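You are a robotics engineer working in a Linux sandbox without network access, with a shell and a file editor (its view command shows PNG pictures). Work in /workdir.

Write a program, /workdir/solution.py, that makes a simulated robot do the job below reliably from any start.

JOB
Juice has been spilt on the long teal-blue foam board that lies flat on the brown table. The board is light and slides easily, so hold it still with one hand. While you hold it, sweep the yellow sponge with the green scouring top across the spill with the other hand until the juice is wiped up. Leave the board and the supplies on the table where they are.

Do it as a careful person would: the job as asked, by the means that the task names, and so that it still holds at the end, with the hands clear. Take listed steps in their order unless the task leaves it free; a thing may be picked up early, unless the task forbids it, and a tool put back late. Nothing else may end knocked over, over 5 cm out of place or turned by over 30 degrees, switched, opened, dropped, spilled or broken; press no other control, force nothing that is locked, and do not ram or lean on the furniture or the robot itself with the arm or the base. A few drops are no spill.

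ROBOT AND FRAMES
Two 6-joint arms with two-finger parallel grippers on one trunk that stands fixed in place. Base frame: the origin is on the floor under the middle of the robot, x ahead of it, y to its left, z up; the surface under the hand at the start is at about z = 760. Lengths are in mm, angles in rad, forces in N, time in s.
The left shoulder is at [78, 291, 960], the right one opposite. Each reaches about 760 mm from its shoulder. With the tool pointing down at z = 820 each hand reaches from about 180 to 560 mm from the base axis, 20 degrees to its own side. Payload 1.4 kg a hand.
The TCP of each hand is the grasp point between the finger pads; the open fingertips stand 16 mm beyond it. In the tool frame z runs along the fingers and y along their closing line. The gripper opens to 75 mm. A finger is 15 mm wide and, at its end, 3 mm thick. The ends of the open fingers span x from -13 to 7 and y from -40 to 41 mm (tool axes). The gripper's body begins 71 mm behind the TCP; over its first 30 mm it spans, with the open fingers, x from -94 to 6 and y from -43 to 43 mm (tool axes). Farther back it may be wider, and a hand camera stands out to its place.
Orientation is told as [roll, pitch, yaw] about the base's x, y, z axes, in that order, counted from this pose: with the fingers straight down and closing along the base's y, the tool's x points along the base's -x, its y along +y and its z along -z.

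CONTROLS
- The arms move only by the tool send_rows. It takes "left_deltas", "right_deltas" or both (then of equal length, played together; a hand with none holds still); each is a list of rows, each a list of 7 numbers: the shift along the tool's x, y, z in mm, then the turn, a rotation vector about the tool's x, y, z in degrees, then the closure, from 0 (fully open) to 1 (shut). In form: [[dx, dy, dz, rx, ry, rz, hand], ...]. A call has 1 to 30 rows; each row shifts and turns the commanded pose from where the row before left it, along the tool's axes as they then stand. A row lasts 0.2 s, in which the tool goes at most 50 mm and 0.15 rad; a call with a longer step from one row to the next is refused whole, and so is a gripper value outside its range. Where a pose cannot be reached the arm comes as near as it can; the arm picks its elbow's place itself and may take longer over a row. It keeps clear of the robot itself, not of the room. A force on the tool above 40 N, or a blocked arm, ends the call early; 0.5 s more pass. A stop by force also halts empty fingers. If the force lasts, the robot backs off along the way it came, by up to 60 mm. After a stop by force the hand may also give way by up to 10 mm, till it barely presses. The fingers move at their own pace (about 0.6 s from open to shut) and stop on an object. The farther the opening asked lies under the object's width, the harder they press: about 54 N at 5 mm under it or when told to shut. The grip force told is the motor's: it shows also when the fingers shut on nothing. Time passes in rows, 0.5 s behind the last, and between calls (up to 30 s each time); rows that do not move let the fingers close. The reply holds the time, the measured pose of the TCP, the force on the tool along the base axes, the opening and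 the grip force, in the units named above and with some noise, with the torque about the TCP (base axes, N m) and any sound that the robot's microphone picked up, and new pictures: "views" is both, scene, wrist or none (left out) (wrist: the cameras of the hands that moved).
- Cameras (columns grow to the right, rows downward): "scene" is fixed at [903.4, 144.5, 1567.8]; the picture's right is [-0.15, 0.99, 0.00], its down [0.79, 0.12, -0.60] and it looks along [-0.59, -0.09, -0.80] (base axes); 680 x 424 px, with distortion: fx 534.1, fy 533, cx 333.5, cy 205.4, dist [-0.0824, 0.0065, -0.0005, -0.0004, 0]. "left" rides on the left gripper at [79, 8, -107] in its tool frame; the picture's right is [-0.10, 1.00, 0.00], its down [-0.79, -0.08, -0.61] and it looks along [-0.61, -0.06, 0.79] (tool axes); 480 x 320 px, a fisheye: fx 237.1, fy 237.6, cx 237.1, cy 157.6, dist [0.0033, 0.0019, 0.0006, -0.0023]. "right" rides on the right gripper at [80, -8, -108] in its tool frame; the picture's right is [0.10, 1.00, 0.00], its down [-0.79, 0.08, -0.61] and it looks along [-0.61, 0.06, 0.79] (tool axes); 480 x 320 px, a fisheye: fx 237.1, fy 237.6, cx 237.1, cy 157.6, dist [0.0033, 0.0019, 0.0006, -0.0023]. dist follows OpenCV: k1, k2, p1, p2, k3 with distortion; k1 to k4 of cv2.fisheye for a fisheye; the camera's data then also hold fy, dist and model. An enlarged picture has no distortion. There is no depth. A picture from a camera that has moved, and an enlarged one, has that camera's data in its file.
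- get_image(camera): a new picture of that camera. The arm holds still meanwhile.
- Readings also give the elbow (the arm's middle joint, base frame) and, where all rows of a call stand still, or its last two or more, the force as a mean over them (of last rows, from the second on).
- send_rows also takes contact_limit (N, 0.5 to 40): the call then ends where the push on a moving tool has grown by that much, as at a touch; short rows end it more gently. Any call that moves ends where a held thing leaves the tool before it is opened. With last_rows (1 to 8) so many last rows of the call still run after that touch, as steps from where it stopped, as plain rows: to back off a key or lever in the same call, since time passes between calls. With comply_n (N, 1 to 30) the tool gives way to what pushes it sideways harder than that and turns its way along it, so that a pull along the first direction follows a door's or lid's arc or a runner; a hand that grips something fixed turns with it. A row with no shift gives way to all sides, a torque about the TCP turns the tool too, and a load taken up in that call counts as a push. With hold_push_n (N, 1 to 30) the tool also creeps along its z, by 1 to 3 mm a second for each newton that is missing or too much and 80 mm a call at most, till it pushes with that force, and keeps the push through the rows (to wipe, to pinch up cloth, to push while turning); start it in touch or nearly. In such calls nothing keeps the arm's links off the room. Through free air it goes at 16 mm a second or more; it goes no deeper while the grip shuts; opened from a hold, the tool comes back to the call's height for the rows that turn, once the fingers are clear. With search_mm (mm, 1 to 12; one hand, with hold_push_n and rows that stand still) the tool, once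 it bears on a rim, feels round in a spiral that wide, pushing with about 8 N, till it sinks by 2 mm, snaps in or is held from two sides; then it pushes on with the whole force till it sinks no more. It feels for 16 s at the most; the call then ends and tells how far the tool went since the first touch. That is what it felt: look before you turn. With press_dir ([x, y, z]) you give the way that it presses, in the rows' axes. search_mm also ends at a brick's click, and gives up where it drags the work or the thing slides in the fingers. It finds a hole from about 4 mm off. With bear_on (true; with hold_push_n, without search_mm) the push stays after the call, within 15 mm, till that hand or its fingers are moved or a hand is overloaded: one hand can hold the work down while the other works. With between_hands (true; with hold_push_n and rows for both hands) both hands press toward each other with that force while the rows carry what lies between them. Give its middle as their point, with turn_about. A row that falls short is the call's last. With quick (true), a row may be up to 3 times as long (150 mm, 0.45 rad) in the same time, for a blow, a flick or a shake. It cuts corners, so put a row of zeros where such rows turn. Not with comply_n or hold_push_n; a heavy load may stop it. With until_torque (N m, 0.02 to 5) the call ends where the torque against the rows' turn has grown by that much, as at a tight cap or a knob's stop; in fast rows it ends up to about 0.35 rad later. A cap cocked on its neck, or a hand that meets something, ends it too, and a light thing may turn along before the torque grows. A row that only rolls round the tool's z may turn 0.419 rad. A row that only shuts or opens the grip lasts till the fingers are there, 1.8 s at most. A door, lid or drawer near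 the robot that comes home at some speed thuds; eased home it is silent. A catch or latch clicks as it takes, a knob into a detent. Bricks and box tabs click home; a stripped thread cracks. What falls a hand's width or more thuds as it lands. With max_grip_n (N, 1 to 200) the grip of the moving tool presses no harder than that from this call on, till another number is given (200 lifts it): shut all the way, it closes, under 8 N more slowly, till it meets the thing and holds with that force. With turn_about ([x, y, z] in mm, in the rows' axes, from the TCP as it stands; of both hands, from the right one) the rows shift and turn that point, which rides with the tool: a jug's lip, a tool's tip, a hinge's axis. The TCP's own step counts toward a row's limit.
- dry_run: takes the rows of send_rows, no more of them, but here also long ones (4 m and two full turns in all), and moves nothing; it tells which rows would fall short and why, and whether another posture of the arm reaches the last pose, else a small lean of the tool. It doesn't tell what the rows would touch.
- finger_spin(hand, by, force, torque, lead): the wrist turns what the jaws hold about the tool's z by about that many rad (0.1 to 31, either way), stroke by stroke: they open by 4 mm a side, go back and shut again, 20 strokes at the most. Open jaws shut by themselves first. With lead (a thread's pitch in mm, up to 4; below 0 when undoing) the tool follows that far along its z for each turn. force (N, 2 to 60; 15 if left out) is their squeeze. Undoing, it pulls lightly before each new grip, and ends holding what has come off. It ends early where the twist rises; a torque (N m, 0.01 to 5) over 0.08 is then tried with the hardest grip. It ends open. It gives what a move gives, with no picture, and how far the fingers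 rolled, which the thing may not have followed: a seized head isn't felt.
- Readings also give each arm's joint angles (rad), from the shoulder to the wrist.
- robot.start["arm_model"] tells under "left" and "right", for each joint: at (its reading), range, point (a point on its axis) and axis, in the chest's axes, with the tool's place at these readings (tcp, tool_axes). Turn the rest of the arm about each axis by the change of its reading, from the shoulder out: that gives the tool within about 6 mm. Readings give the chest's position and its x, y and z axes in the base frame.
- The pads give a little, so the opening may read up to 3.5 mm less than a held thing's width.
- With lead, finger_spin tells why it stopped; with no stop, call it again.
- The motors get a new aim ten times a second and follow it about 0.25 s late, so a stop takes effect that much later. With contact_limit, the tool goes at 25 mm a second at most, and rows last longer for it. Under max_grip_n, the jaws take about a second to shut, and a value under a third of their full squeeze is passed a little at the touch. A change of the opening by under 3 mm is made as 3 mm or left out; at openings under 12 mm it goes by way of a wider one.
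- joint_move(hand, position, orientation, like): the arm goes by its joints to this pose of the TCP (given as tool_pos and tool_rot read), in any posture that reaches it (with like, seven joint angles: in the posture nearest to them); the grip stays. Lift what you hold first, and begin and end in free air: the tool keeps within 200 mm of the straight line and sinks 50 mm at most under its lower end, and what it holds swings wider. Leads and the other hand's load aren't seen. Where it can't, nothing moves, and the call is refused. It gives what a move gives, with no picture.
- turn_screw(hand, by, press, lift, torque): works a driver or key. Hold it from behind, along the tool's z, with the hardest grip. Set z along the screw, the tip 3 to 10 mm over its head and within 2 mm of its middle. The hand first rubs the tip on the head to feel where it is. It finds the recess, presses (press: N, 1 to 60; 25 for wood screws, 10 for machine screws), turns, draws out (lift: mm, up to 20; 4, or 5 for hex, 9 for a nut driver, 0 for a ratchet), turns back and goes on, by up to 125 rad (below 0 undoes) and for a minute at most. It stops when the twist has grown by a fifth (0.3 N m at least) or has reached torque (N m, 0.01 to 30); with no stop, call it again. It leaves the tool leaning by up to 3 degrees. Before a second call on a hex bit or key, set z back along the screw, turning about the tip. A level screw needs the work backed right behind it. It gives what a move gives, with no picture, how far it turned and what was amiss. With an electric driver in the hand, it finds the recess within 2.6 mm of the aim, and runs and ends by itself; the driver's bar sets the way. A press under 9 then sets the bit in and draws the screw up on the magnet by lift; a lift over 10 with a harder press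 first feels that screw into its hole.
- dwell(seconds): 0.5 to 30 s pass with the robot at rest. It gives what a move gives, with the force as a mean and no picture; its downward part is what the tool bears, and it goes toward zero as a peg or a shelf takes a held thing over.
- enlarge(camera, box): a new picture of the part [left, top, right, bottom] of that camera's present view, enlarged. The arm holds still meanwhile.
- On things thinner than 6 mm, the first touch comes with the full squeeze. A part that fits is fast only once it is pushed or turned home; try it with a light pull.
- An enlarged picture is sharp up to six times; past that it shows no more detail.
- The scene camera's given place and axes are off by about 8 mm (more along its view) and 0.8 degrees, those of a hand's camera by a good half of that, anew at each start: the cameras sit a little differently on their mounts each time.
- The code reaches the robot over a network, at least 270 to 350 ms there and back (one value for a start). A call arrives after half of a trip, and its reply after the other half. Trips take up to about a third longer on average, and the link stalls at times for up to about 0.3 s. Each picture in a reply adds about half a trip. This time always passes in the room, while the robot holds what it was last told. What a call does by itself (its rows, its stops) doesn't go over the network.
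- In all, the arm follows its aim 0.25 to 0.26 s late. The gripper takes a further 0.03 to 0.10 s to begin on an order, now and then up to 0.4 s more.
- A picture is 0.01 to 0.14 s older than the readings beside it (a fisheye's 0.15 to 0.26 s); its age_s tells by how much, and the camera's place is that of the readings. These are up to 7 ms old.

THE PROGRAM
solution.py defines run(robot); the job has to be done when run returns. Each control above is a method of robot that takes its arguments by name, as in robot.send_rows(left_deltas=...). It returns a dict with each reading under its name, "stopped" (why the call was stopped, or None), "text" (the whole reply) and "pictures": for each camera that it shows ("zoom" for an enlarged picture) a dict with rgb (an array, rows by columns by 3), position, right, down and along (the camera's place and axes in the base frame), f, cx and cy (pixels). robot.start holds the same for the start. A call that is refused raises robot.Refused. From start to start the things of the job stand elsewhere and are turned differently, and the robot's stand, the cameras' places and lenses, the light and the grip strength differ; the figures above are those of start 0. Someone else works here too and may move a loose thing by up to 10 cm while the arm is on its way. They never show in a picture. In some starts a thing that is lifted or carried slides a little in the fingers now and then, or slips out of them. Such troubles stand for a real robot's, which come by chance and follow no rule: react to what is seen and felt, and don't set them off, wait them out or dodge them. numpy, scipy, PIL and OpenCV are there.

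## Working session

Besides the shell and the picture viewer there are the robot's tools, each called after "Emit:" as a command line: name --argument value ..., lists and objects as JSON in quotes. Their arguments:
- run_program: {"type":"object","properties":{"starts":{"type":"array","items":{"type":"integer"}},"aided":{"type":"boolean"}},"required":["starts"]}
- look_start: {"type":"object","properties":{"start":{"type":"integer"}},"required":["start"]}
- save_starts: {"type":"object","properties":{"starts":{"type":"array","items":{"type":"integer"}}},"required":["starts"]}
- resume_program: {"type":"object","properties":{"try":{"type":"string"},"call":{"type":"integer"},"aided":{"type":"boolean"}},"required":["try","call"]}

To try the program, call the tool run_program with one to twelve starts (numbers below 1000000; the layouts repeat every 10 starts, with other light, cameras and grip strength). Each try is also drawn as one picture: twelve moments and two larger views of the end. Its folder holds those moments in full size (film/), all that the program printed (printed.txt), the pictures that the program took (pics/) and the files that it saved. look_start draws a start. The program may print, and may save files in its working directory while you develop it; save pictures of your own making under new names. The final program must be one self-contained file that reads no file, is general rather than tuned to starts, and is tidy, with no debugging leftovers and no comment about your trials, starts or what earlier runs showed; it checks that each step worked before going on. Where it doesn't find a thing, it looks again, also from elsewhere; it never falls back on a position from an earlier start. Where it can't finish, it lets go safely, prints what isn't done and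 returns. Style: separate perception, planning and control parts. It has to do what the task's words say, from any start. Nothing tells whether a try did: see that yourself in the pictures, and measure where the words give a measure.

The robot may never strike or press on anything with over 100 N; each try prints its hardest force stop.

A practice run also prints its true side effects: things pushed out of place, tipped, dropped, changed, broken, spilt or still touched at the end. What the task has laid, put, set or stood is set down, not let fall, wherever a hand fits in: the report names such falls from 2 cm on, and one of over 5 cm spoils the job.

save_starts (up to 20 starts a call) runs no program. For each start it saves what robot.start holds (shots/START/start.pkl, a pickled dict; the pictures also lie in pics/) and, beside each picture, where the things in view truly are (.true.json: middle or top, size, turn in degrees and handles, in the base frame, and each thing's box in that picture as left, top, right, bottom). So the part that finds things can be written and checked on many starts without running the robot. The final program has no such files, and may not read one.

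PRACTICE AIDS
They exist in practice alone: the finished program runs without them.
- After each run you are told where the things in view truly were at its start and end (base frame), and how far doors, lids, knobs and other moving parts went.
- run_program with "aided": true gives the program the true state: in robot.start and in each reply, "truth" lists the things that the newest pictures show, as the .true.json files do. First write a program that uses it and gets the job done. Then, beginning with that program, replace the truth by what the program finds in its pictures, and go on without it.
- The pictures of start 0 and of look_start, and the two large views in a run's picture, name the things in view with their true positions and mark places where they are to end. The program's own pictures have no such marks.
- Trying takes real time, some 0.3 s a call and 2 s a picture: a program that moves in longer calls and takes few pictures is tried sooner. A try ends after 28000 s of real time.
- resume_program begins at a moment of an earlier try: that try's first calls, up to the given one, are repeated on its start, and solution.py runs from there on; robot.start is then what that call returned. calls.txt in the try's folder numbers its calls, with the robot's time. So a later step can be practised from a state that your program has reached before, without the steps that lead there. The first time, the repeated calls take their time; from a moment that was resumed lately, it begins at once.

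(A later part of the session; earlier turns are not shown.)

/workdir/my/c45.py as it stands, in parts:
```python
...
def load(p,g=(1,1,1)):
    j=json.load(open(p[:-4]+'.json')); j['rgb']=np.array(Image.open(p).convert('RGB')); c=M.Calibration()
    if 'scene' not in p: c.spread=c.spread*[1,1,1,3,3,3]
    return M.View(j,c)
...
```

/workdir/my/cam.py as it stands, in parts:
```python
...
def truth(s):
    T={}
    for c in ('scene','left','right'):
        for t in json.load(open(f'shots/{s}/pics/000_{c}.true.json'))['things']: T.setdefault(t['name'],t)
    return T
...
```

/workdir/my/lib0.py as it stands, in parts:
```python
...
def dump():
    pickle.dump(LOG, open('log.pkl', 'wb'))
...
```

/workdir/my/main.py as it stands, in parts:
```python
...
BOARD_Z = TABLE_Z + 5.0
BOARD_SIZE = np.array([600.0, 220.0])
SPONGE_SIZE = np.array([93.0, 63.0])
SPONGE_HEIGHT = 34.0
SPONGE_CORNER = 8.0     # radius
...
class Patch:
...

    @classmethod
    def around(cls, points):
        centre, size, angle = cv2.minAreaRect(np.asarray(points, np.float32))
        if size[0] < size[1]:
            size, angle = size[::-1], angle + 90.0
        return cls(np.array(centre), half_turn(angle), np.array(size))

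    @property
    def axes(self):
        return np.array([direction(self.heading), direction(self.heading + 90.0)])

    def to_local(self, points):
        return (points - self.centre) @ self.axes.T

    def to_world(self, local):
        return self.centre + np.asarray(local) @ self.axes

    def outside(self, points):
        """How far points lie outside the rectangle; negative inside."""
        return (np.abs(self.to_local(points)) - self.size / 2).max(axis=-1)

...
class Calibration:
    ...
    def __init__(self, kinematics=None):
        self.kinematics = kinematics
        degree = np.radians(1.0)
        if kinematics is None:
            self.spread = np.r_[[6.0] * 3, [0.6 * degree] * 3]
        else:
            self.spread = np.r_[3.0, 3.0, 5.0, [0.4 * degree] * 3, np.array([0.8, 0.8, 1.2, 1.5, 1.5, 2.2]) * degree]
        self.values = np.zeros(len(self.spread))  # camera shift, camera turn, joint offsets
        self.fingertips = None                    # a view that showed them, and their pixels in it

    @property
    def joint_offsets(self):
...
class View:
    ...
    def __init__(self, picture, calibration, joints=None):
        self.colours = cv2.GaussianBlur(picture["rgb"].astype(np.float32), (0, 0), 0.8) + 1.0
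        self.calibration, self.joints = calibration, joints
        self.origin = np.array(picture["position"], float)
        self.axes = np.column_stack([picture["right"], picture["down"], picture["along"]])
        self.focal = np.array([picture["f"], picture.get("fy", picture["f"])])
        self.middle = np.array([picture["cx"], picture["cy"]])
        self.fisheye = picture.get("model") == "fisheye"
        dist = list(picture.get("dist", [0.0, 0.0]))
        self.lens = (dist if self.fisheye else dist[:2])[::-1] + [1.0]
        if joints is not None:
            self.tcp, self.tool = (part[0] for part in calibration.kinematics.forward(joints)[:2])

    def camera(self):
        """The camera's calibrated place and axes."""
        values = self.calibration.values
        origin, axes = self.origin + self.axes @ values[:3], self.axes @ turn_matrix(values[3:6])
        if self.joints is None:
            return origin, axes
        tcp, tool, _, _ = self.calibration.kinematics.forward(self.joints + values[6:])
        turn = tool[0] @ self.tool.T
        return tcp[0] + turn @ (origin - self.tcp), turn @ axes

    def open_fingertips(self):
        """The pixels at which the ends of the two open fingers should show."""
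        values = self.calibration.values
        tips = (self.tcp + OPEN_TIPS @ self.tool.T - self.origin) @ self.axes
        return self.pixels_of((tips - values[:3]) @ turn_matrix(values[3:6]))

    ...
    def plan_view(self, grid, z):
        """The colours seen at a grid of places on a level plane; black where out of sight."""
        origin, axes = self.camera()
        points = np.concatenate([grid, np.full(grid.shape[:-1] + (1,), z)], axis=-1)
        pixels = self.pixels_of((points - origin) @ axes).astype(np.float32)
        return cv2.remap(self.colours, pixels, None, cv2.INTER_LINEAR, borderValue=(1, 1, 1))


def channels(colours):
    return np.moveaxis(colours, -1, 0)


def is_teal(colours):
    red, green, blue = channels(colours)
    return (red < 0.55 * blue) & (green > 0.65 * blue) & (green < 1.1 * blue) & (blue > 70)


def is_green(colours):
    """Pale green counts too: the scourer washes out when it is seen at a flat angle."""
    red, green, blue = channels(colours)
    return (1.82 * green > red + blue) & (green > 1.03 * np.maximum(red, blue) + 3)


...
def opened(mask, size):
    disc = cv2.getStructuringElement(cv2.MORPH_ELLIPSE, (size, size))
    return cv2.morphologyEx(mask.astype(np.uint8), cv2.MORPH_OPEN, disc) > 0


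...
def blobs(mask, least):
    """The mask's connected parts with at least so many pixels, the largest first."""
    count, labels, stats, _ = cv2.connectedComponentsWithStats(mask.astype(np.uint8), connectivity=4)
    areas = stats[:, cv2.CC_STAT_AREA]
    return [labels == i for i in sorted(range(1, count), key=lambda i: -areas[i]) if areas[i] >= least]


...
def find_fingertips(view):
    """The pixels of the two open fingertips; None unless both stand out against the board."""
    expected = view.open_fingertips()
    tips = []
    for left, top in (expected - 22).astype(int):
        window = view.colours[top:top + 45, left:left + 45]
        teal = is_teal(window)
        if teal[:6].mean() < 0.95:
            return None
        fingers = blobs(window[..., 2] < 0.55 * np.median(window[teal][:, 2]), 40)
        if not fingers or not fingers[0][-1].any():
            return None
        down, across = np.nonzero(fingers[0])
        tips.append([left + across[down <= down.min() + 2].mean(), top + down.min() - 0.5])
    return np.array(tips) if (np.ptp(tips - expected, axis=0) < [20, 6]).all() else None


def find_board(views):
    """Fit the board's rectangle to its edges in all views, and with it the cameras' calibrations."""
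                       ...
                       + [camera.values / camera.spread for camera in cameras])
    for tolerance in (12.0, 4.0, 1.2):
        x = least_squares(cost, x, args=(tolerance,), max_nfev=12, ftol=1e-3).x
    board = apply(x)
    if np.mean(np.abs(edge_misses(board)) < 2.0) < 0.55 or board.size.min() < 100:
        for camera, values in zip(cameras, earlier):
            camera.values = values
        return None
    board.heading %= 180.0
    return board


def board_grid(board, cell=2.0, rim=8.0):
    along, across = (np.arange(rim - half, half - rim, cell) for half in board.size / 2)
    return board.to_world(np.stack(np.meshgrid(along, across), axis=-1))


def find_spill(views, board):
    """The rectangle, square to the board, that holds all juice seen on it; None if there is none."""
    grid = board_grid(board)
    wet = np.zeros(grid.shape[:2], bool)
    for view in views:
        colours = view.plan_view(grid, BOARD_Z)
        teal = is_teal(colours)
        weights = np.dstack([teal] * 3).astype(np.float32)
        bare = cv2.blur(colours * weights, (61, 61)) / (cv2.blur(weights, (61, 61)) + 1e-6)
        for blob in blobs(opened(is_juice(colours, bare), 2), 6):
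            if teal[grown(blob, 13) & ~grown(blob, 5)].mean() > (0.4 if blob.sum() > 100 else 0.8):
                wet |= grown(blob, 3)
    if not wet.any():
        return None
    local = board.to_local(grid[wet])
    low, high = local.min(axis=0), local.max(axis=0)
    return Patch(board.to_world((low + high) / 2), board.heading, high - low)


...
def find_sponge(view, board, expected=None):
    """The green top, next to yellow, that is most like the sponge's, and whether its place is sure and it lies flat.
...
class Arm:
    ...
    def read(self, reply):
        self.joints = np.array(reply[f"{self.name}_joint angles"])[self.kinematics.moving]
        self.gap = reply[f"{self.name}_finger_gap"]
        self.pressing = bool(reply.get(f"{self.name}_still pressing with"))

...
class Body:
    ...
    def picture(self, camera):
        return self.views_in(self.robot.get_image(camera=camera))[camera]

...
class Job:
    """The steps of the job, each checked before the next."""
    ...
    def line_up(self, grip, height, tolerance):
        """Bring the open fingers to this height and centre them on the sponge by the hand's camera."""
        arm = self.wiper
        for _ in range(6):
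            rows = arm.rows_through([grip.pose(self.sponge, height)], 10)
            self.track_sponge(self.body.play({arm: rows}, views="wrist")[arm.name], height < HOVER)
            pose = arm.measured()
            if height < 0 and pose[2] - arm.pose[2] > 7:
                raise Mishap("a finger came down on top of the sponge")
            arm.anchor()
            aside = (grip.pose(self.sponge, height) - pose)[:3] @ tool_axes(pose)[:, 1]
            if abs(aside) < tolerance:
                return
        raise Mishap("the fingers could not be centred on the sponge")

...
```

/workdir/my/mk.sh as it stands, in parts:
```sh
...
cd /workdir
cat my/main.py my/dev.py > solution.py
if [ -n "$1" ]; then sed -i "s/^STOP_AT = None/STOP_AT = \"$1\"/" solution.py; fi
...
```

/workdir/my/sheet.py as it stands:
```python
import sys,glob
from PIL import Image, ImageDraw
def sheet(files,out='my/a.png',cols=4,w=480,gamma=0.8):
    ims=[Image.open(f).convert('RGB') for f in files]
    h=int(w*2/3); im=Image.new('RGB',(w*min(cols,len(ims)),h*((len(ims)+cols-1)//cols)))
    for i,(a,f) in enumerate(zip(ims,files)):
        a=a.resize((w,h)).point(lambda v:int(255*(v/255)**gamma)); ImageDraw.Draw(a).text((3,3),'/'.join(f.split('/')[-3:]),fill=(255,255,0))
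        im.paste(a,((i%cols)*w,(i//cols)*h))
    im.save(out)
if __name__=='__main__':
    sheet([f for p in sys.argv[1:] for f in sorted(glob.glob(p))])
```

View /workdir/my/b.png

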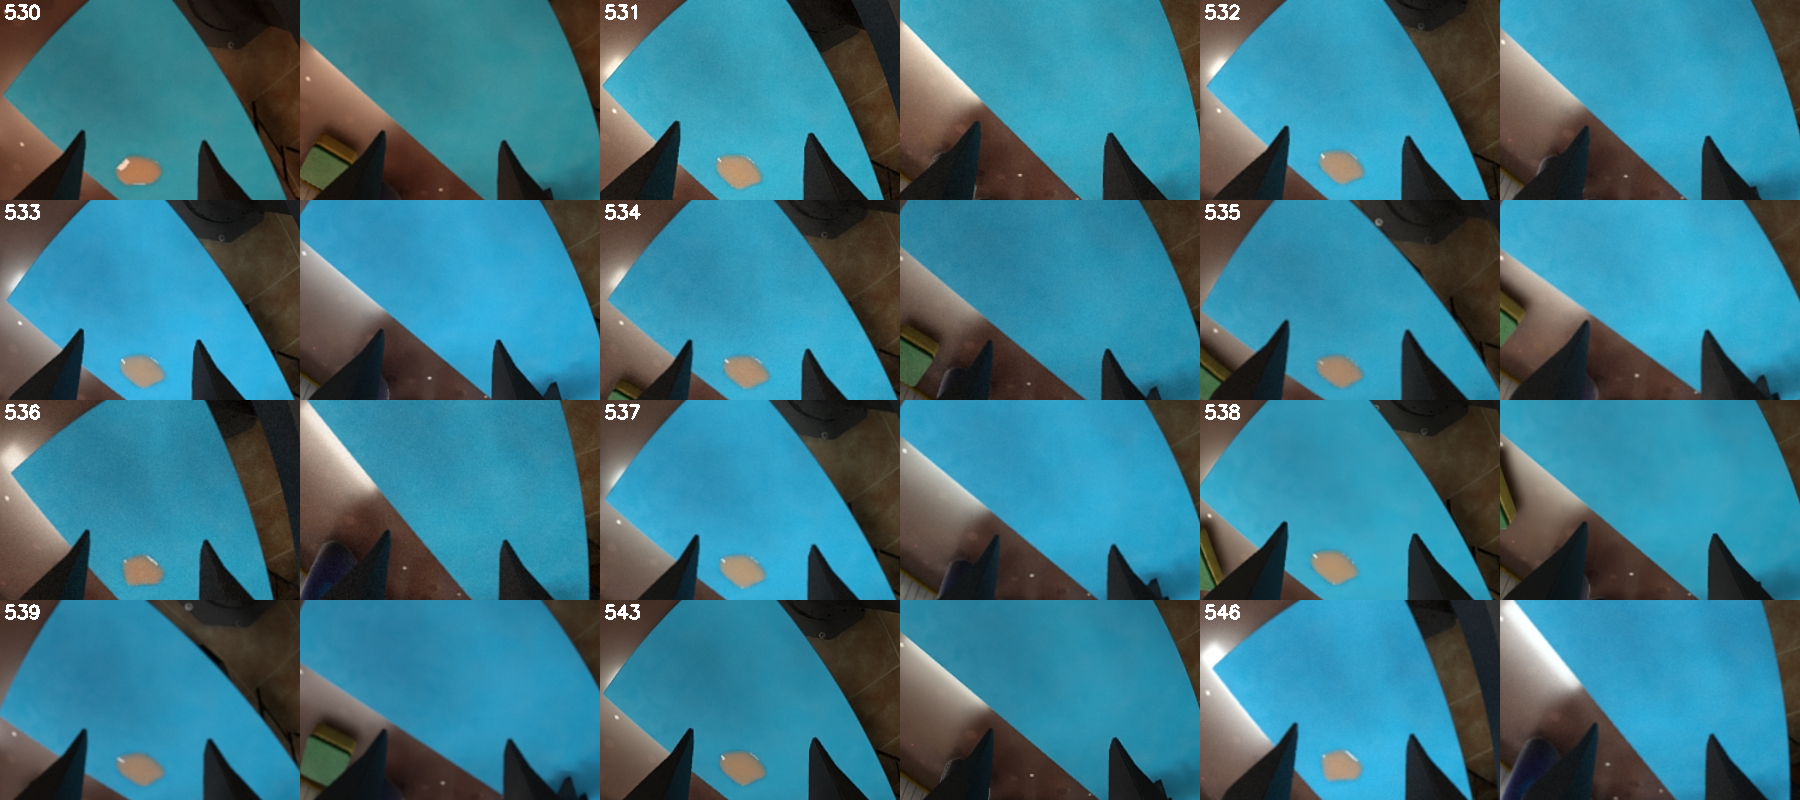

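View /workdir/my/a.png

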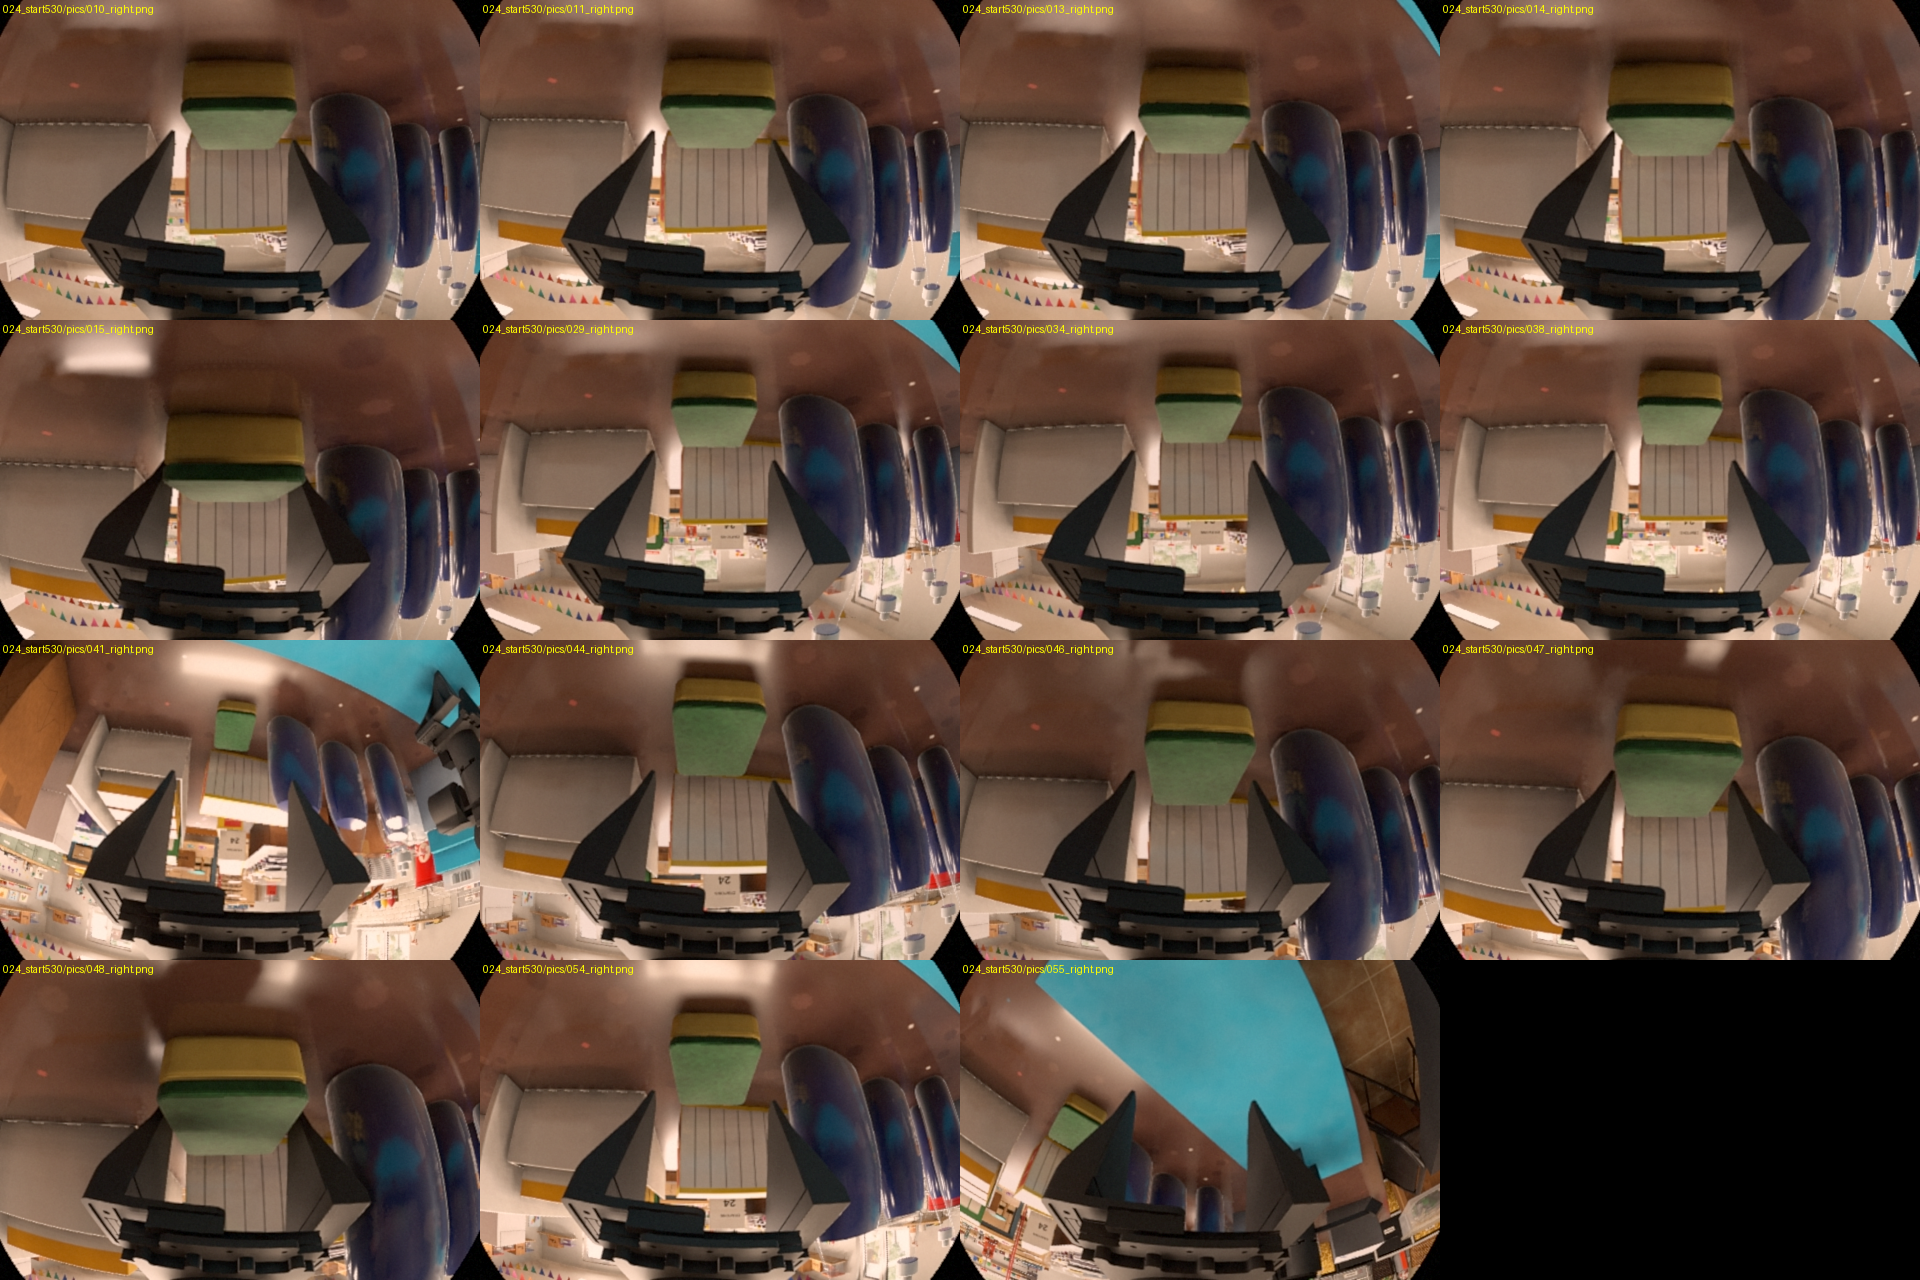

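Emit:
save_starts --starts '[600,601,602,603,604,605,606,607,608,609,610,611,612,613,614,615,616,617,618,619]'

```text
shots/600: start.pkl, pics/000_scene.true.json, pics/000_right.true.json, pics/000_left.true.json
shots/601: start.pkl, pics/000_scene.true.json, pics/000_right.true.json, pics/000_left.true.json
shots/602: start.pkl, pics/000_scene.true.json, pics/000_right.true.json, pics/000_left.true.json
shots/603: start.pkl, pics/000_scene.true.json, pics/000_right.true.json, pics/000_left.true.json
shots/604: start.pkl, pics/000_scene.true.json, pics/000_right.true.json, pics/000_left.true.json
shots/605: start.pkl, pics/000_scene.true.json, pics/000_right.true.json, pics/000_left.true.json
shots/606: start.pkl, pics/000_scene.true.json, pics/000_right.true.json, pics/000_left.true.json
shots/607: start.pkl, pics/000_scene.true.json, pics/000_right.true.json, pics/000_left.true.json
shots/608: start.pkl, pics/000_scene.true.json, pics/000_right.true.json, pics/000_left.true.json
shots/609: start.pkl, pics/000_scene.true.json, pics/000_right.true.json, pics/000_left.true.json
shots/610: start.pkl, pics/000_scene.true.json, pics/000_right.true.json, pics/000_left.true.json
shots/611: start.pkl, pics/000_scene.true.json, pics/000_right.true.json, pics/000_left.true.json
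shots/612: start.pkl, pics/000_scene.true.json, pics/000_right.true.json, pics/000_left.true.json
shots/613: start.pkl, pics/000_scene.true.json, pics/000_right.true.json, pics/000_left.true.json
shots/614: start.pkl, pics/000_scene.true.json, pics/000_right.true.json, pics/000_left.true.json
shots/615: start.pkl, pics/000_scene.true.json, pics/000_right.true.json, pics/000_left.true.json
shots/616: start.pkl, pics/000_scene.true.json, pics/000_right.true.json, pics/000_left.true.json
shots/617: start.pkl, pics/000_scene.true.json, pics/000_right.true.json, pics/000_left.true.json
shots/618: start.pkl, pics/000_scene.true.json, pics/000_right.true.json, pics/000_left.true.json
shots/619: start.pkl, pics/000_scene.true.json, pics/000_right.true.json, pics/000_left.true.json
```

```bash
df -h /workdir | tail -1
```

```text
/dev/vda        252G  3.6G   78G   5% /
```

Emit:
save_starts --starts '[620,621,622,623,624,625,626,627,628,629,630,631,632,633,634,635,636,637,638,639]'

```text
shots/620: start.pkl, pics/000_scene.true.json, pics/000_right.true.json, pics/000_left.true.json
shots/621: start.pkl, pics/000_scene.true.json, pics/000_right.true.json, pics/000_left.true.json
shots/622: start.pkl, pics/000_scene.true.json, pics/000_right.true.json, pics/000_left.true.json
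shots/623: start.pkl, pics/000_scene.true.json, pics/000_right.true.json, pics/000_left.true.json
shots/624: start.pkl, pics/000_scene.true.json, pics/000_right.true.json, pics/000_left.true.json
shots/625: start.pkl, pics/000_scene.true.json, pics/000_right.true.json, pics/000_left.true.json
shots/626: start.pkl, pics/000_scene.true.json, pics/000_right.true.json, pics/000_left.true.json
shots/627: start.pkl, pics/000_scene.true.json, pics/000_right.true.json, pics/000_left.true.json
shots/628: start.pkl, pics/000_scene.true.json, pics/000_right.true.json, pics/000_left.true.json
shots/629: start.pkl, pics/000_scene.true.json, pics/000_right.true.json, pics/000_left.true.json
shots/630: start.pkl, pics/000_scene.true.json, pics/000_right.true.json, pics/000_left.true.json
shots/631: start.pkl, pics/000_scene.true.json, pics/000_right.true.json, pics/000_left.true.json
shots/632: start.pkl, pics/000_scene.true.json, pics/000_right.true.json, pics/000_left.true.json
shots/633: start.pkl, pics/000_scene.true.json, pics/000_right.true.json, pics/000_left.true.json
shots/634: start.pkl, pics/000_scene.true.json, pics/000_right.true.json, pics/000_left.true.json
shots/635: start.pkl, pics/000_scene.true.json, pics/000_right.true.json, pics/000_left.true.json
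shots/636: start.pkl, pics/000_scene.true.json, pics/000_right.true.json, pics/000_left.true.json
shots/637: start.pkl, pics/000_scene.true.json, pics/000_right.true.json, pics/000_left.true.json
shots/638: start.pkl, pics/000_scene.true.json, pics/000_right.true.json, pics/000_left.true.json
shots/639: start.pkl, pics/000_scene.true.json, pics/000_right.true.json, pics/000_left.true.json
```

Emit:
save_starts --starts '[640,641,642,643,644,645,646,647,648,649,650,651,652,653,654,655,656,657,658,659]'

```text
shots/640: start.pkl, pics/000_scene.true.json, pics/000_right.true.json, pics/000_left.true.json
shots/641: start.pkl, pics/000_scene.true.json, pics/000_right.true.json, pics/000_left.true.json
shots/642: start.pkl, pics/000_scene.true.json, pics/000_right.true.json, pics/000_left.true.json
shots/643: start.pkl, pics/000_scene.true.json, pics/000_right.true.json, pics/000_left.true.json
shots/644: start.pkl, pics/000_scene.true.json, pics/000_right.true.json, pics/000_left.true.json
shots/645: start.pkl, pics/000_scene.true.json, pics/000_right.true.json, pics/000_left.true.json
shots/646: start.pkl, pics/000_scene.true.json, pics/000_right.true.json, pics/000_left.true.json
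shots/647: start.pkl, pics/000_scene.true.json, pics/000_right.true.json, pics/000_left.true.json
shots/648: start.pkl, pics/000_scene.true.json, pics/000_right.true.json, pics/000_left.true.json
shots/649: start.pkl, pics/000_scene.true.json, pics/000_right.true.json, pics/000_left.true.json
shots/650: start.pkl, pics/000_scene.true.json, pics/000_right.true.json, pics/000_left.true.json
shots/651: start.pkl, pics/000_scene.true.json, pics/000_right.true.json, pics/000_left.true.json
shots/652: start.pkl, pics/000_scene.true.json, pics/000_right.true.json, pics/000_left.true.json
shots/653: start.pkl, pics/000_scene.true.json, pics/000_right.true.json, pics/000_left.true.json
shots/654: start.pkl, pics/000_scene.true.json, pics/000_right.true.json, pics/000_left.true.json
shots/655: start.pkl, pics/000_scene.true.json, pics/000_right.true.json, pics/000_left.true.json
shots/656: start.pkl, pics/000_scene.true.json, pics/000_right.true.json, pics/000_left.true.json
shots/657: start.pkl, pics/000_scene.true.json, pics/000_right.true.json, pics/000_left.true.json
shots/658: start.pkl, pics/000_scene.true.json, pics/000_right.true.json, pics/000_left.true.json
shots/659: start.pkl, pics/000_scene.true.json, pics/000_right.true.json, pics/000_left.true.json
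```

Emit:
save_starts --starts '[660,661,662,663,664,665,666,667,668,669,670,671,672,673,674,675,676,677,678,679]'

```text
shots/660: start.pkl, pics/000_scene.true.json, pics/000_right.true.json, pics/000_left.true.json
shots/661: start.pkl, pics/000_scene.true.json, pics/000_right.true.json, pics/000_left.true.json
shots/662: start.pkl, pics/000_scene.true.json, pics/000_right.true.json, pics/000_left.true.json
shots/663: start.pkl, pics/000_scene.true.json, pics/000_right.true.json, pics/000_left.true.json
shots/664: start.pkl, pics/000_scene.true.json, pics/000_right.true.json, pics/000_left.true.json
shots/665: start.pkl, pics/000_scene.true.json, pics/000_right.true.json, pics/000_left.true.json
shots/666: start.pkl, pics/000_scene.true.json, pics/000_right.true.json, pics/000_left.true.json
shots/667: start.pkl, pics/000_scene.true.json, pics/000_right.true.json, pics/000_left.true.json
shots/668: start.pkl, pics/000_scene.true.json, pics/000_right.true.json, pics/000_left.true.json
shots/669: start.pkl, pics/000_scene.true.json, pics/000_right.true.json, pics/000_left.true.json
shots/670: start.pkl, pics/000_scene.true.json, pics/000_right.true.json, pics/000_left.true.json
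shots/671: start.pkl, pics/000_scene.true.json, pics/000_right.true.json, pics/000_left.true.json
shots/672: start.pkl, pics/000_scene.true.json, pics/000_right.true.json, pics/000_left.true.json
shots/673: start.pkl, pics/000_scene.true.json, pics/000_right.true.json, pics/000_left.true.json
shots/674: start.pkl, pics/000_scene.true.json, pics/000_right.true.json, pics/000_left.true.json
shots/675: start.pkl, pics/000_scene.true.json, pics/000_right.true.json, pics/000_left.true.json
shots/676: start.pkl, pics/000_scene.true.json, pics/000_right.true.json, pics/000_left.true.json
shots/677: start.pkl, pics/000_scene.true.json, pics/000_right.true.json, pics/000_left.true.json
shots/678: start.pkl, pics/000_scene.true.json, pics/000_right.true.json, pics/000_left.true.json
shots/679: start.pkl, pics/000_scene.true.json, pics/000_right.true.json, pics/000_left.true.json
```

Emit:
save_starts --starts '[680,681,682,683,684,685,686,687,688,689,690,691,692,693,694,695,696,697,698,530]'

```text
shots/680: start.pkl, pics/000_scene.true.json, pics/000_right.true.json, pics/000_left.true.json
shots/681: start.pkl, pics/000_scene.true.json, pics/000_right.true.json, pics/000_left.true.json
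shots/682: start.pkl, pics/000_scene.true.json, pics/000_right.true.json, pics/000_left.true.json
shots/683: start.pkl, pics/000_scene.true.json, pics/000_right.true.json, pics/000_left.true.json
shots/684: start.pkl, pics/000_scene.true.json, pics/000_right.true.json, pics/000_left.true.json
shots/685: start.pkl, pics/000_scene.true.json, pics/000_right.true.json, pics/000_left.true.json
shots/686: start.pkl, pics/000_scene.true.json, pics/000_right.true.json, pics/000_left.true.json
shots/687: start.pkl, pics/000_scene.true.json, pics/000_right.true.json, pics/000_left.true.json
shots/688: start.pkl, pics/000_scene.true.json, pics/000_right.true.json, pics/000_left.true.json
shots/689: start.pkl, pics/000_scene.true.json, pics/000_right.true.json, pics/000_left.true.json
shots/690: start.pkl, pics/000_scene.true.json, pics/000_right.true.json, pics/000_left.true.json
shots/691: start.pkl, pics/000_scene.true.json, pics/000_right.true.json, pics/000_left.true.json
shots/692: start.pkl, pics/000_scene.true.json, pics/000_right.true.json, pics/000_left.true.json
shots/693: start.pkl, pics/000_scene.true.json, pics/000_right.true.json, pics/000_left.true.json
shots/694: start.pkl, pics/000_scene.true.json, pics/000_right.true.json, pics/000_left.true.json
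shots/695: start.pkl, pics/000_scene.true.json, pics/000_right.true.json, pics/000_left.true.json
shots/696: start.pkl, pics/000_scene.true.json, pics/000_right.true.json, pics/000_left.true.json
shots/697: start.pkl, pics/000_scene.true.json, pics/000_right.true.json, pics/000_left.true.json
shots/698: start.pkl, pics/000_scene.true.json, pics/000_right.true.json, pics/000_left.true.json
shots/530: start.pkl, pics/000_scene.true.json, pics/000_right.true.json, pics/000_left.true.json
```

```bash
cd /workdir/my; export OMP_NUM_THREADS=1; cat > c47.py <<'E'
import sys,json,glob,cv2,numpy as np, main as M, pickle
from PIL import Image
np.set_printoptions(precision=3,suppress=True,linewidth=200)
R={}
for cam in ('right','left','scene'):
  for p in glob.glob(f'../shots/*/pics/000_{cam}.png')+glob.glob(f'../runs/*/pics/000_{cam}.png'):
    k=int(p.split('/')[2].split('start')[-1])
    if p.split('/')[2][:4] in ('017_','018_') or (k,cam) in R: continue
    c=cv2.GaussianBlur(np.array(Image.open(p).convert('RGB')).astype(np.float32),(0,0),1.5)+1
    r,g,b=M.channels(c)
    t=M.blobs(M.opened((r<.6*b)&(g>.65*b)&(g<1.3*b)&(b>60),9),500)
    if not t: continue
    b=np.median(c[t[0]],axis=0)
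    R[k,cam]=np.r_[b,b[0]/b[1],b[2]/b[1]]
pickle.dump(R,open('c47.pkl','wb'))
for cam in ('right','left','scene'):
    K=[k for k,c in R if c==cam]; A=np.array([R[k,cam] for k in K]); print(cam,len(A))
    for q in (0,1,5,50,95,99,100): print('  ',q,np.percentile(A,q,axis=0))
    for col in (1,3,4):
        o=np.argsort(A[:,col]); print('   col',col,[(K[i],round(float(A[i,col]),2)) for i in list(o[:6])+list(o[-6:])])
print([R.get((530,c)) for c in ('right','left','scene')])
E
python3 c47.py
```

```text
right 241
   0 [ 35.669 115.354 129.352   0.295   1.078]
   1 [ 38.733 120.602 143.383   0.298   1.137]
   5 [ 41.338 129.004 156.508   0.307   1.165]
   50 [ 49.234 149.414 180.133   0.33    1.205]
   95 [ 58.297 172.324 211.192   0.348   1.26 ]
   99 [ 64.957 189.345 228.985   0.358   1.276]
   100 [ 73.373 213.396 254.81    0.394   1.298]
   col 1 [(610, 115.35), (604, 118.62), (530, 119.97), (635, 121.55), (306, 122.21), (213, 123.4), (672, 180.39), (208, 180.44), (638, 180.95), (687, 194.94), (7, 199.09), (9, 213.4)]
   col 3 [(691, 0.3), (603, 0.3), (677, 0.3), (235, 0.3), (635, 0.3), (692, 0.3), (415, 0.35), (619, 0.35), (640, 0.35), (668, 0.36), (608, 0.36), (530, 0.39)]
   col 4 [(530, 1.08), (658, 1.12), (668, 1.13), (531, 1.15), (640, 1.15), (212, 1.15), (0, 1.27), (602, 1.27), (691, 1.27), (603, 1.28), (631, 1.29), (231, 1.3)]
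left 241
   0 [ 37.969 127.337 149.603   0.294   1.088]
   1 [ 40.14  128.515 154.243   0.301   1.144]
   5 [ 42.612 134.149 161.502   0.309   1.158]
   50 [ 51.912 156.415 186.26    0.33    1.201]
   95 [ 60.871 178.647 220.003   0.353   1.252]
   99 [ 65.921 191.74  231.847   0.361   1.273]
   100 [ 76.094 214.214 252.653   0.4     1.324]
   col 1 [(231, 127.34), (627, 127.86), (674, 128.12), (215, 129.11), (240, 130.2), (696, 130.29), (613, 190.42), (39, 190.58), (637, 190.6), (658, 192.5), (533, 196.9), (619, 214.21)]
   col 3 [(641, 0.29), (627, 0.3), (426, 0.3), (691, 0.3), (662, 0.3), (28, 0.3), (537, 0.36), (13, 0.36), (658, 0.36), (416, 0.36), (222, 0.37), (18, 0.4)]
   col 4 [(18, 1.09), (416, 1.12), (683, 1.14), (537, 1.14), (224, 1.15), (676, 1.15), (245, 1.27), (238, 1.27), (600, 1.27), (669, 1.27), (105, 1.28), (248, 1.32)]
scene 241
   0 [ 28.142 101.845 128.241   0.266   1.091]
   1 [ 30.359 107.208 132.05    0.269   1.162]
   5 [ 31.764 112.368 138.727   0.275   1.18 ]
   50 [ 38.957 132.054 162.089   0.296   1.23 ]
   95 [ 50.12  163.524 199.984   0.32    1.29 ]
   99 [ 54.807 177.407 212.631   0.348   1.313]
   100 [ 55.636 186.744 227.38    0.375   1.326]
   col 1 [(250, 101.85), (305, 105.66), (100, 107.08), (253, 107.39), (226, 108.23), (535, 109.17), (667, 170.66), (12, 174.12), (222, 174.15), (636, 179.58), (204, 180.33), (637, 186.74)]
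   col 3 [(600, 0.27), (663, 0.27), (660, 0.27), (608, 0.27), (230, 0.27), (613, 0.27), (206, 0.33), (692, 0.34), (249, 0.34), (5, 0.35), (219, 0.36), (605, 0.37)]
   col 4 [(605, 1.09), (5, 1.12), (219, 1.16), (688, 1.16), (303, 1.16), (30, 1.17), (663, 1.31), (230, 1.31), (631, 1.31), (308, 1.32), (608, 1.32), (600, 1.33)]
[array([ 47.278, 119.967, 129.352,   0.394,   1.078], dtype=float32), array([ 55.912, 160.753, 185.937,   0.348,   1.157], dtype=float32), array([ 42.322, 133.007, 156.899,   0.318,   1.18 ], dtype=float32)]
```

```bash
cd /workdir/my; export OMP_NUM_THREADS=1; cat > c48.py <<'E'
import sys,json,glob,cv2,numpy as np, main as M, pickle
from PIL import Image
np.set_printoptions(precision=3,suppress=True,linewidth=200)
def col(p): return cv2.GaussianBlur(np.array(Image.open(p).convert('RGB')).astype(np.float32),(0,0),.8)+1
def teal(p):
    c=col(p); t=M.blobs(M.opened(M.is_teal(c),9),500)
    b=np.median(c[t[0]],axis=0) if t else np.full(3,np.nan); return np.log([b[0]/b[1],b[2]/b[1]])
def top(p):
    c=col(p); g=M.blobs(M.opened(M.is_green(c),5),200)[0]; g=cv2.erode(g.astype(np.uint8),np.ones((9,9)))>0
    v=c[g]; v=v[v[:,1]>np.percentile(v[:,1],60)]; b=np.median(v,axis=0); return np.log([b[0]/b[1],b[2]/b[1]])
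rows=[]
for d in sorted(sum([glob.glob(f'../runs/{r}_start*') for r in ('012','020','021','022','024')],[])):
    P=sorted(glob.glob(d+'/pics/*_right.png')); k=int(d.split('start')[1])
    rows.append(np.r_[k%10,teal(P[0]),teal(P[1]),teal(P[-1]),top(P[3]),k])
A=np.array(rows); print(len(A))
for n,i in (('start',1),('survey',3),('inspect',5)): print(n,np.exp(np.nanmedian(A[:,i:i+2],axis=0)),np.nanstd(A[:,i:i+2],axis=0),'minus survey',np.nanstd(A[:,i:i+2]-A[:,3:5],axis=0))
def within(X):
    X=X.copy()
    for l in range(10): X[A[:,0]==l]-=X[A[:,0]==l].mean(axis=0)
    return X
T,B=within(A[:,7:9]),within(A[:,3:5])
print('sponge spread',T.std(axis=0),'after',(T-B).std(axis=0),'slopes',(T*B).sum(axis=0)/(B*B).sum(axis=0))
print('530',T[A[:,-1]==530],B[A[:,-1]==530])
E
python3 c48.py
```

```text
51
start [0.329 1.204] [0.043 0.026] minus survey [0.019 0.004]
survey [0.329 1.204] [0.044 0.026] minus survey [0. 0.]
inspect [0.324 1.201] [0.044 0.027] minus survey [0.013 0.003]
sponge spread [0.036 0.031] after [0.012 0.013] slopes [0.928 1.258]
530 [[ 0.161 -0.118]] [[ 0.163 -0.093]]
```

```bash
cd /workdir/my; export OMP_NUM_THREADS=1; python3 - <<'E'
p='main.py'
s=open(p).read()
def rep(a,b):
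    global s
    assert s.count(a)==1,a
    s=s.replace(a,b)
rep('''BOARD_SIZE = np.array([600.0, 220.0])
''','''BOARD_SIZE = np.array([600.0, 220.0])
BOARD_COLOUR = np.array([0.33, 1.0, 1.205])  # red, green and blue, as a hand's camera sees them without a colour cast
''')
rep('''        self.fingertips = None                    # a view that showed them, and their pixels in it
''','''        self.fingertips = None                    # a view that showed them, and their pixels in it
        self.gains = np.ones(3, np.float32)       # for red, green and blue, to undo the colour cast
''')
rep('''        self.colours = cv2.GaussianBlur(picture["rgb"].astype(np.float32), (0, 0), 0.8) + 1.0
''','''        self.raw_colours = cv2.GaussianBlur(picture["rgb"].astype(np.float32), (0, 0), 0.8) + 1.0
''')
rep('''    def camera(self):
''','''    @property
    def colours(self):
        return self.raw_colours * self.calibration.gains

    def camera(self):
''')
rep('''    board.heading %= 180.0
    return board
''','''    board.heading %= 180.0
    for view, _ in edges:
        if view.joints is not None:
            balance_colours(view, board)
    return board
''')
rep('''def find_spill(views, board):''','''def balance_colours(view, board):
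    """Set the camera's gains so that the board shows in its own colour."""
    colours = view.plan_view(board_grid(board), BOARD_Z)
    teal = is_teal(colours)
    if teal.mean() > 0.1:
        seen = np.median(colours[teal], axis=0)
        view.calibration.gains *= BOARD_COLOUR * seen[1] / seen


def find_spill(views, board):''')
rep('''    expected = view.open_fingertips()
    tips = []
    for left, top in (expected - 22).astype(int):
        window = view.colours[top:top + 45, left:left + 45]
''','''    expected = view.open_fingertips()
    tips = []
    for left, top in (expected - 22).astype(int):
        window = view.colours[top:top + 45, left:left + 45]
''')
open(p,'w').write(s)
E
cat > c49.py <<'E'
import sys,glob,pickle,numpy as np, main as M, main_v10 as O
from cam import truth
np.set_printoptions(precision=2,suppress=True,linewidth=200)
class R: pass
out=[]
for p in sorted(glob.glob('../shots/*/start.pkl')):
    k=int(p.split('/')[2]); r=R(); r.start=pickle.load(open(p,'rb')); T=truth(k); row=[k]
    for X in (O,M):
        j=X.Job(r); b=X.find_board(j.survey_views)
        if b is None: print('no board',k); row+=[np.nan]*4; continue
        S=[X.find_sponge(v,b) for v in j.survey_views]; s,w=max(S,key=lambda i:(i[1],i[0] is not None))
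        sp=X.find_spill([v for v in j.survey_views if v.joints is not None],b)
        row+=[np.linalg.norm(b.centre-T['teal foam board']['centre'][:2]),np.nan if s is None or 'sponge' not in T else np.linalg.norm(s.centre-T['sponge']['centre'][:2]),sum(x[1] for x in S),np.nan if sp is None else sp.size.max()]
    out.append(row+[*j.wiper.calibration.gains])
A=np.array(out,float); print(len(A),'nan',np.isnan(A).sum(axis=0))
for q in (0,5,50,95,100): print(q,np.nanpercentile(A,q,axis=0))
print(A[A[:,0]==530]); print(A[np.isnan(A).any(axis=1)])
E
time python3 c49.py; cd ..; python3 my/sheet.py 'runs/024_start538/pics/0[012][0-9]_right.png'
```

```text
Traceback (most recent call last):
  File "/workdir/my/c49.py", line 7, in <module>
    k=int(p.split('/')[2]); r=R(); r.start=pickle.load(open(p,'rb')); T=truth(k); row=[k]
                                                                        ~~~~~^^^
  File "/workdir/my/cam.py", line 31, in truth
    for t in json.load(open(f'shots/{s}/pics/000_{c}.true.json'))['things']: T.setdefault(t['name'],t)
                       ~~~~^^^^^^^^^^^^^^^^^^^^^^^^^^^^^^^^^^^^^
FileNotFoundError: [Errno 2] No such file or directory: 'shots/0/pics/000_scene.true.json'

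real	0m0.742s
user	0m0.661s
sys	0m0.066s
```

View /workdir/my/a.png

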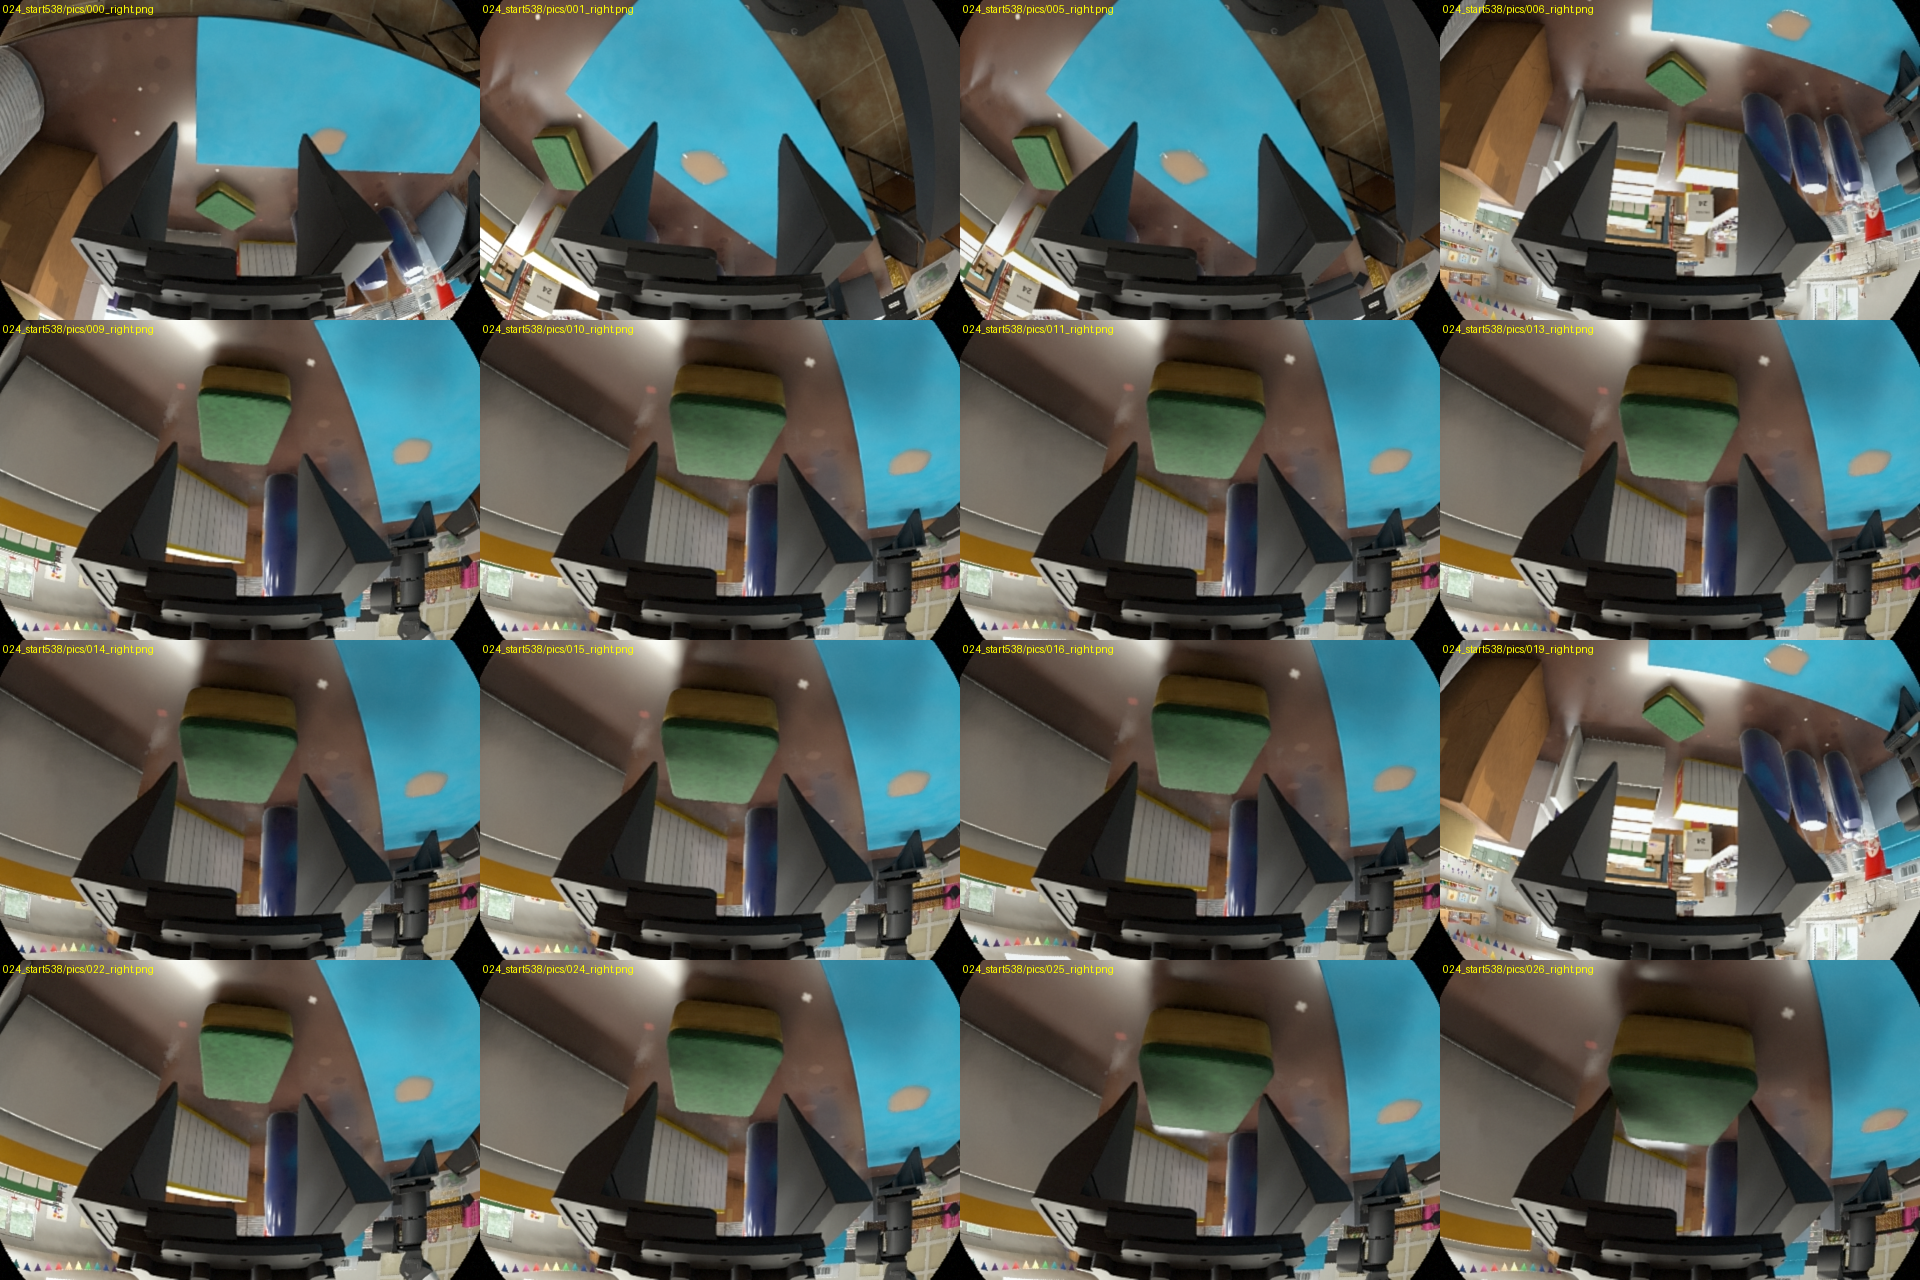

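```bash
cd /workdir; export OMP_NUM_THREADS=1; python3 - <<'E'
p='my/main.py'
s=open(p).read()
def rep(a,b):
    global s
    assert s.count(a)==1,a
    s=s.replace(a,b)
rep('''        """Bring the open fingers to this height and centre them on the sponge by the hand's camera."""
        arm = self.wiper
        for _ in range(6):
''','''        """Bring the open fingers to this height and centre them on the sponge by the hand's camera.

        Joints with friction follow small corrections poorly, so each further one may miss by a little more.
        """
        arm = self.wiper
        for slack in 0.25 * np.arange(6):
''')
rep("            if abs(aside) < tolerance:\n","            if abs(aside) < tolerance + slack:\n")
open(p,'w').write(s)
E
sed -i "s#'../shots/\*/start.pkl'#'./shots/*/start.pkl'#" my/c49.py; time python3 my/c49.py
```

```text
180 nan [0 0 0 0 1 0 0 0 1 0 0 0]
0 [ 0.    0.42  0.6   1.   40.    0.42  0.6   1.   40.    0.85  1.    0.93]
5 [ 8.95  1.14  1.79  1.   64.    1.14  1.78  1.   64.    0.97  1.    0.96]
50 [608.5    4.74   5.52   2.    70.     4.74   5.51   2.    70.     1.03   1.     1.  ]
95 [689.05  10.23  13.62   3.    72.    10.23  13.74   3.    72.     1.12   1.     1.03]
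100 [698.    14.76  18.94   3.    72.    14.76  18.94   3.    74.     1.15   1.     1.12]
[[530.     1.29   4.36   1.    66.     1.29   4.36   2.    64.     0.85   1.     1.12]]
[[629.     5.73   6.88   2.      nan   5.73   6.88   2.      nan   1.01   1.     1.01]]
real	2m27.704s
user	2m30.770s
sys	0m3.067s
```

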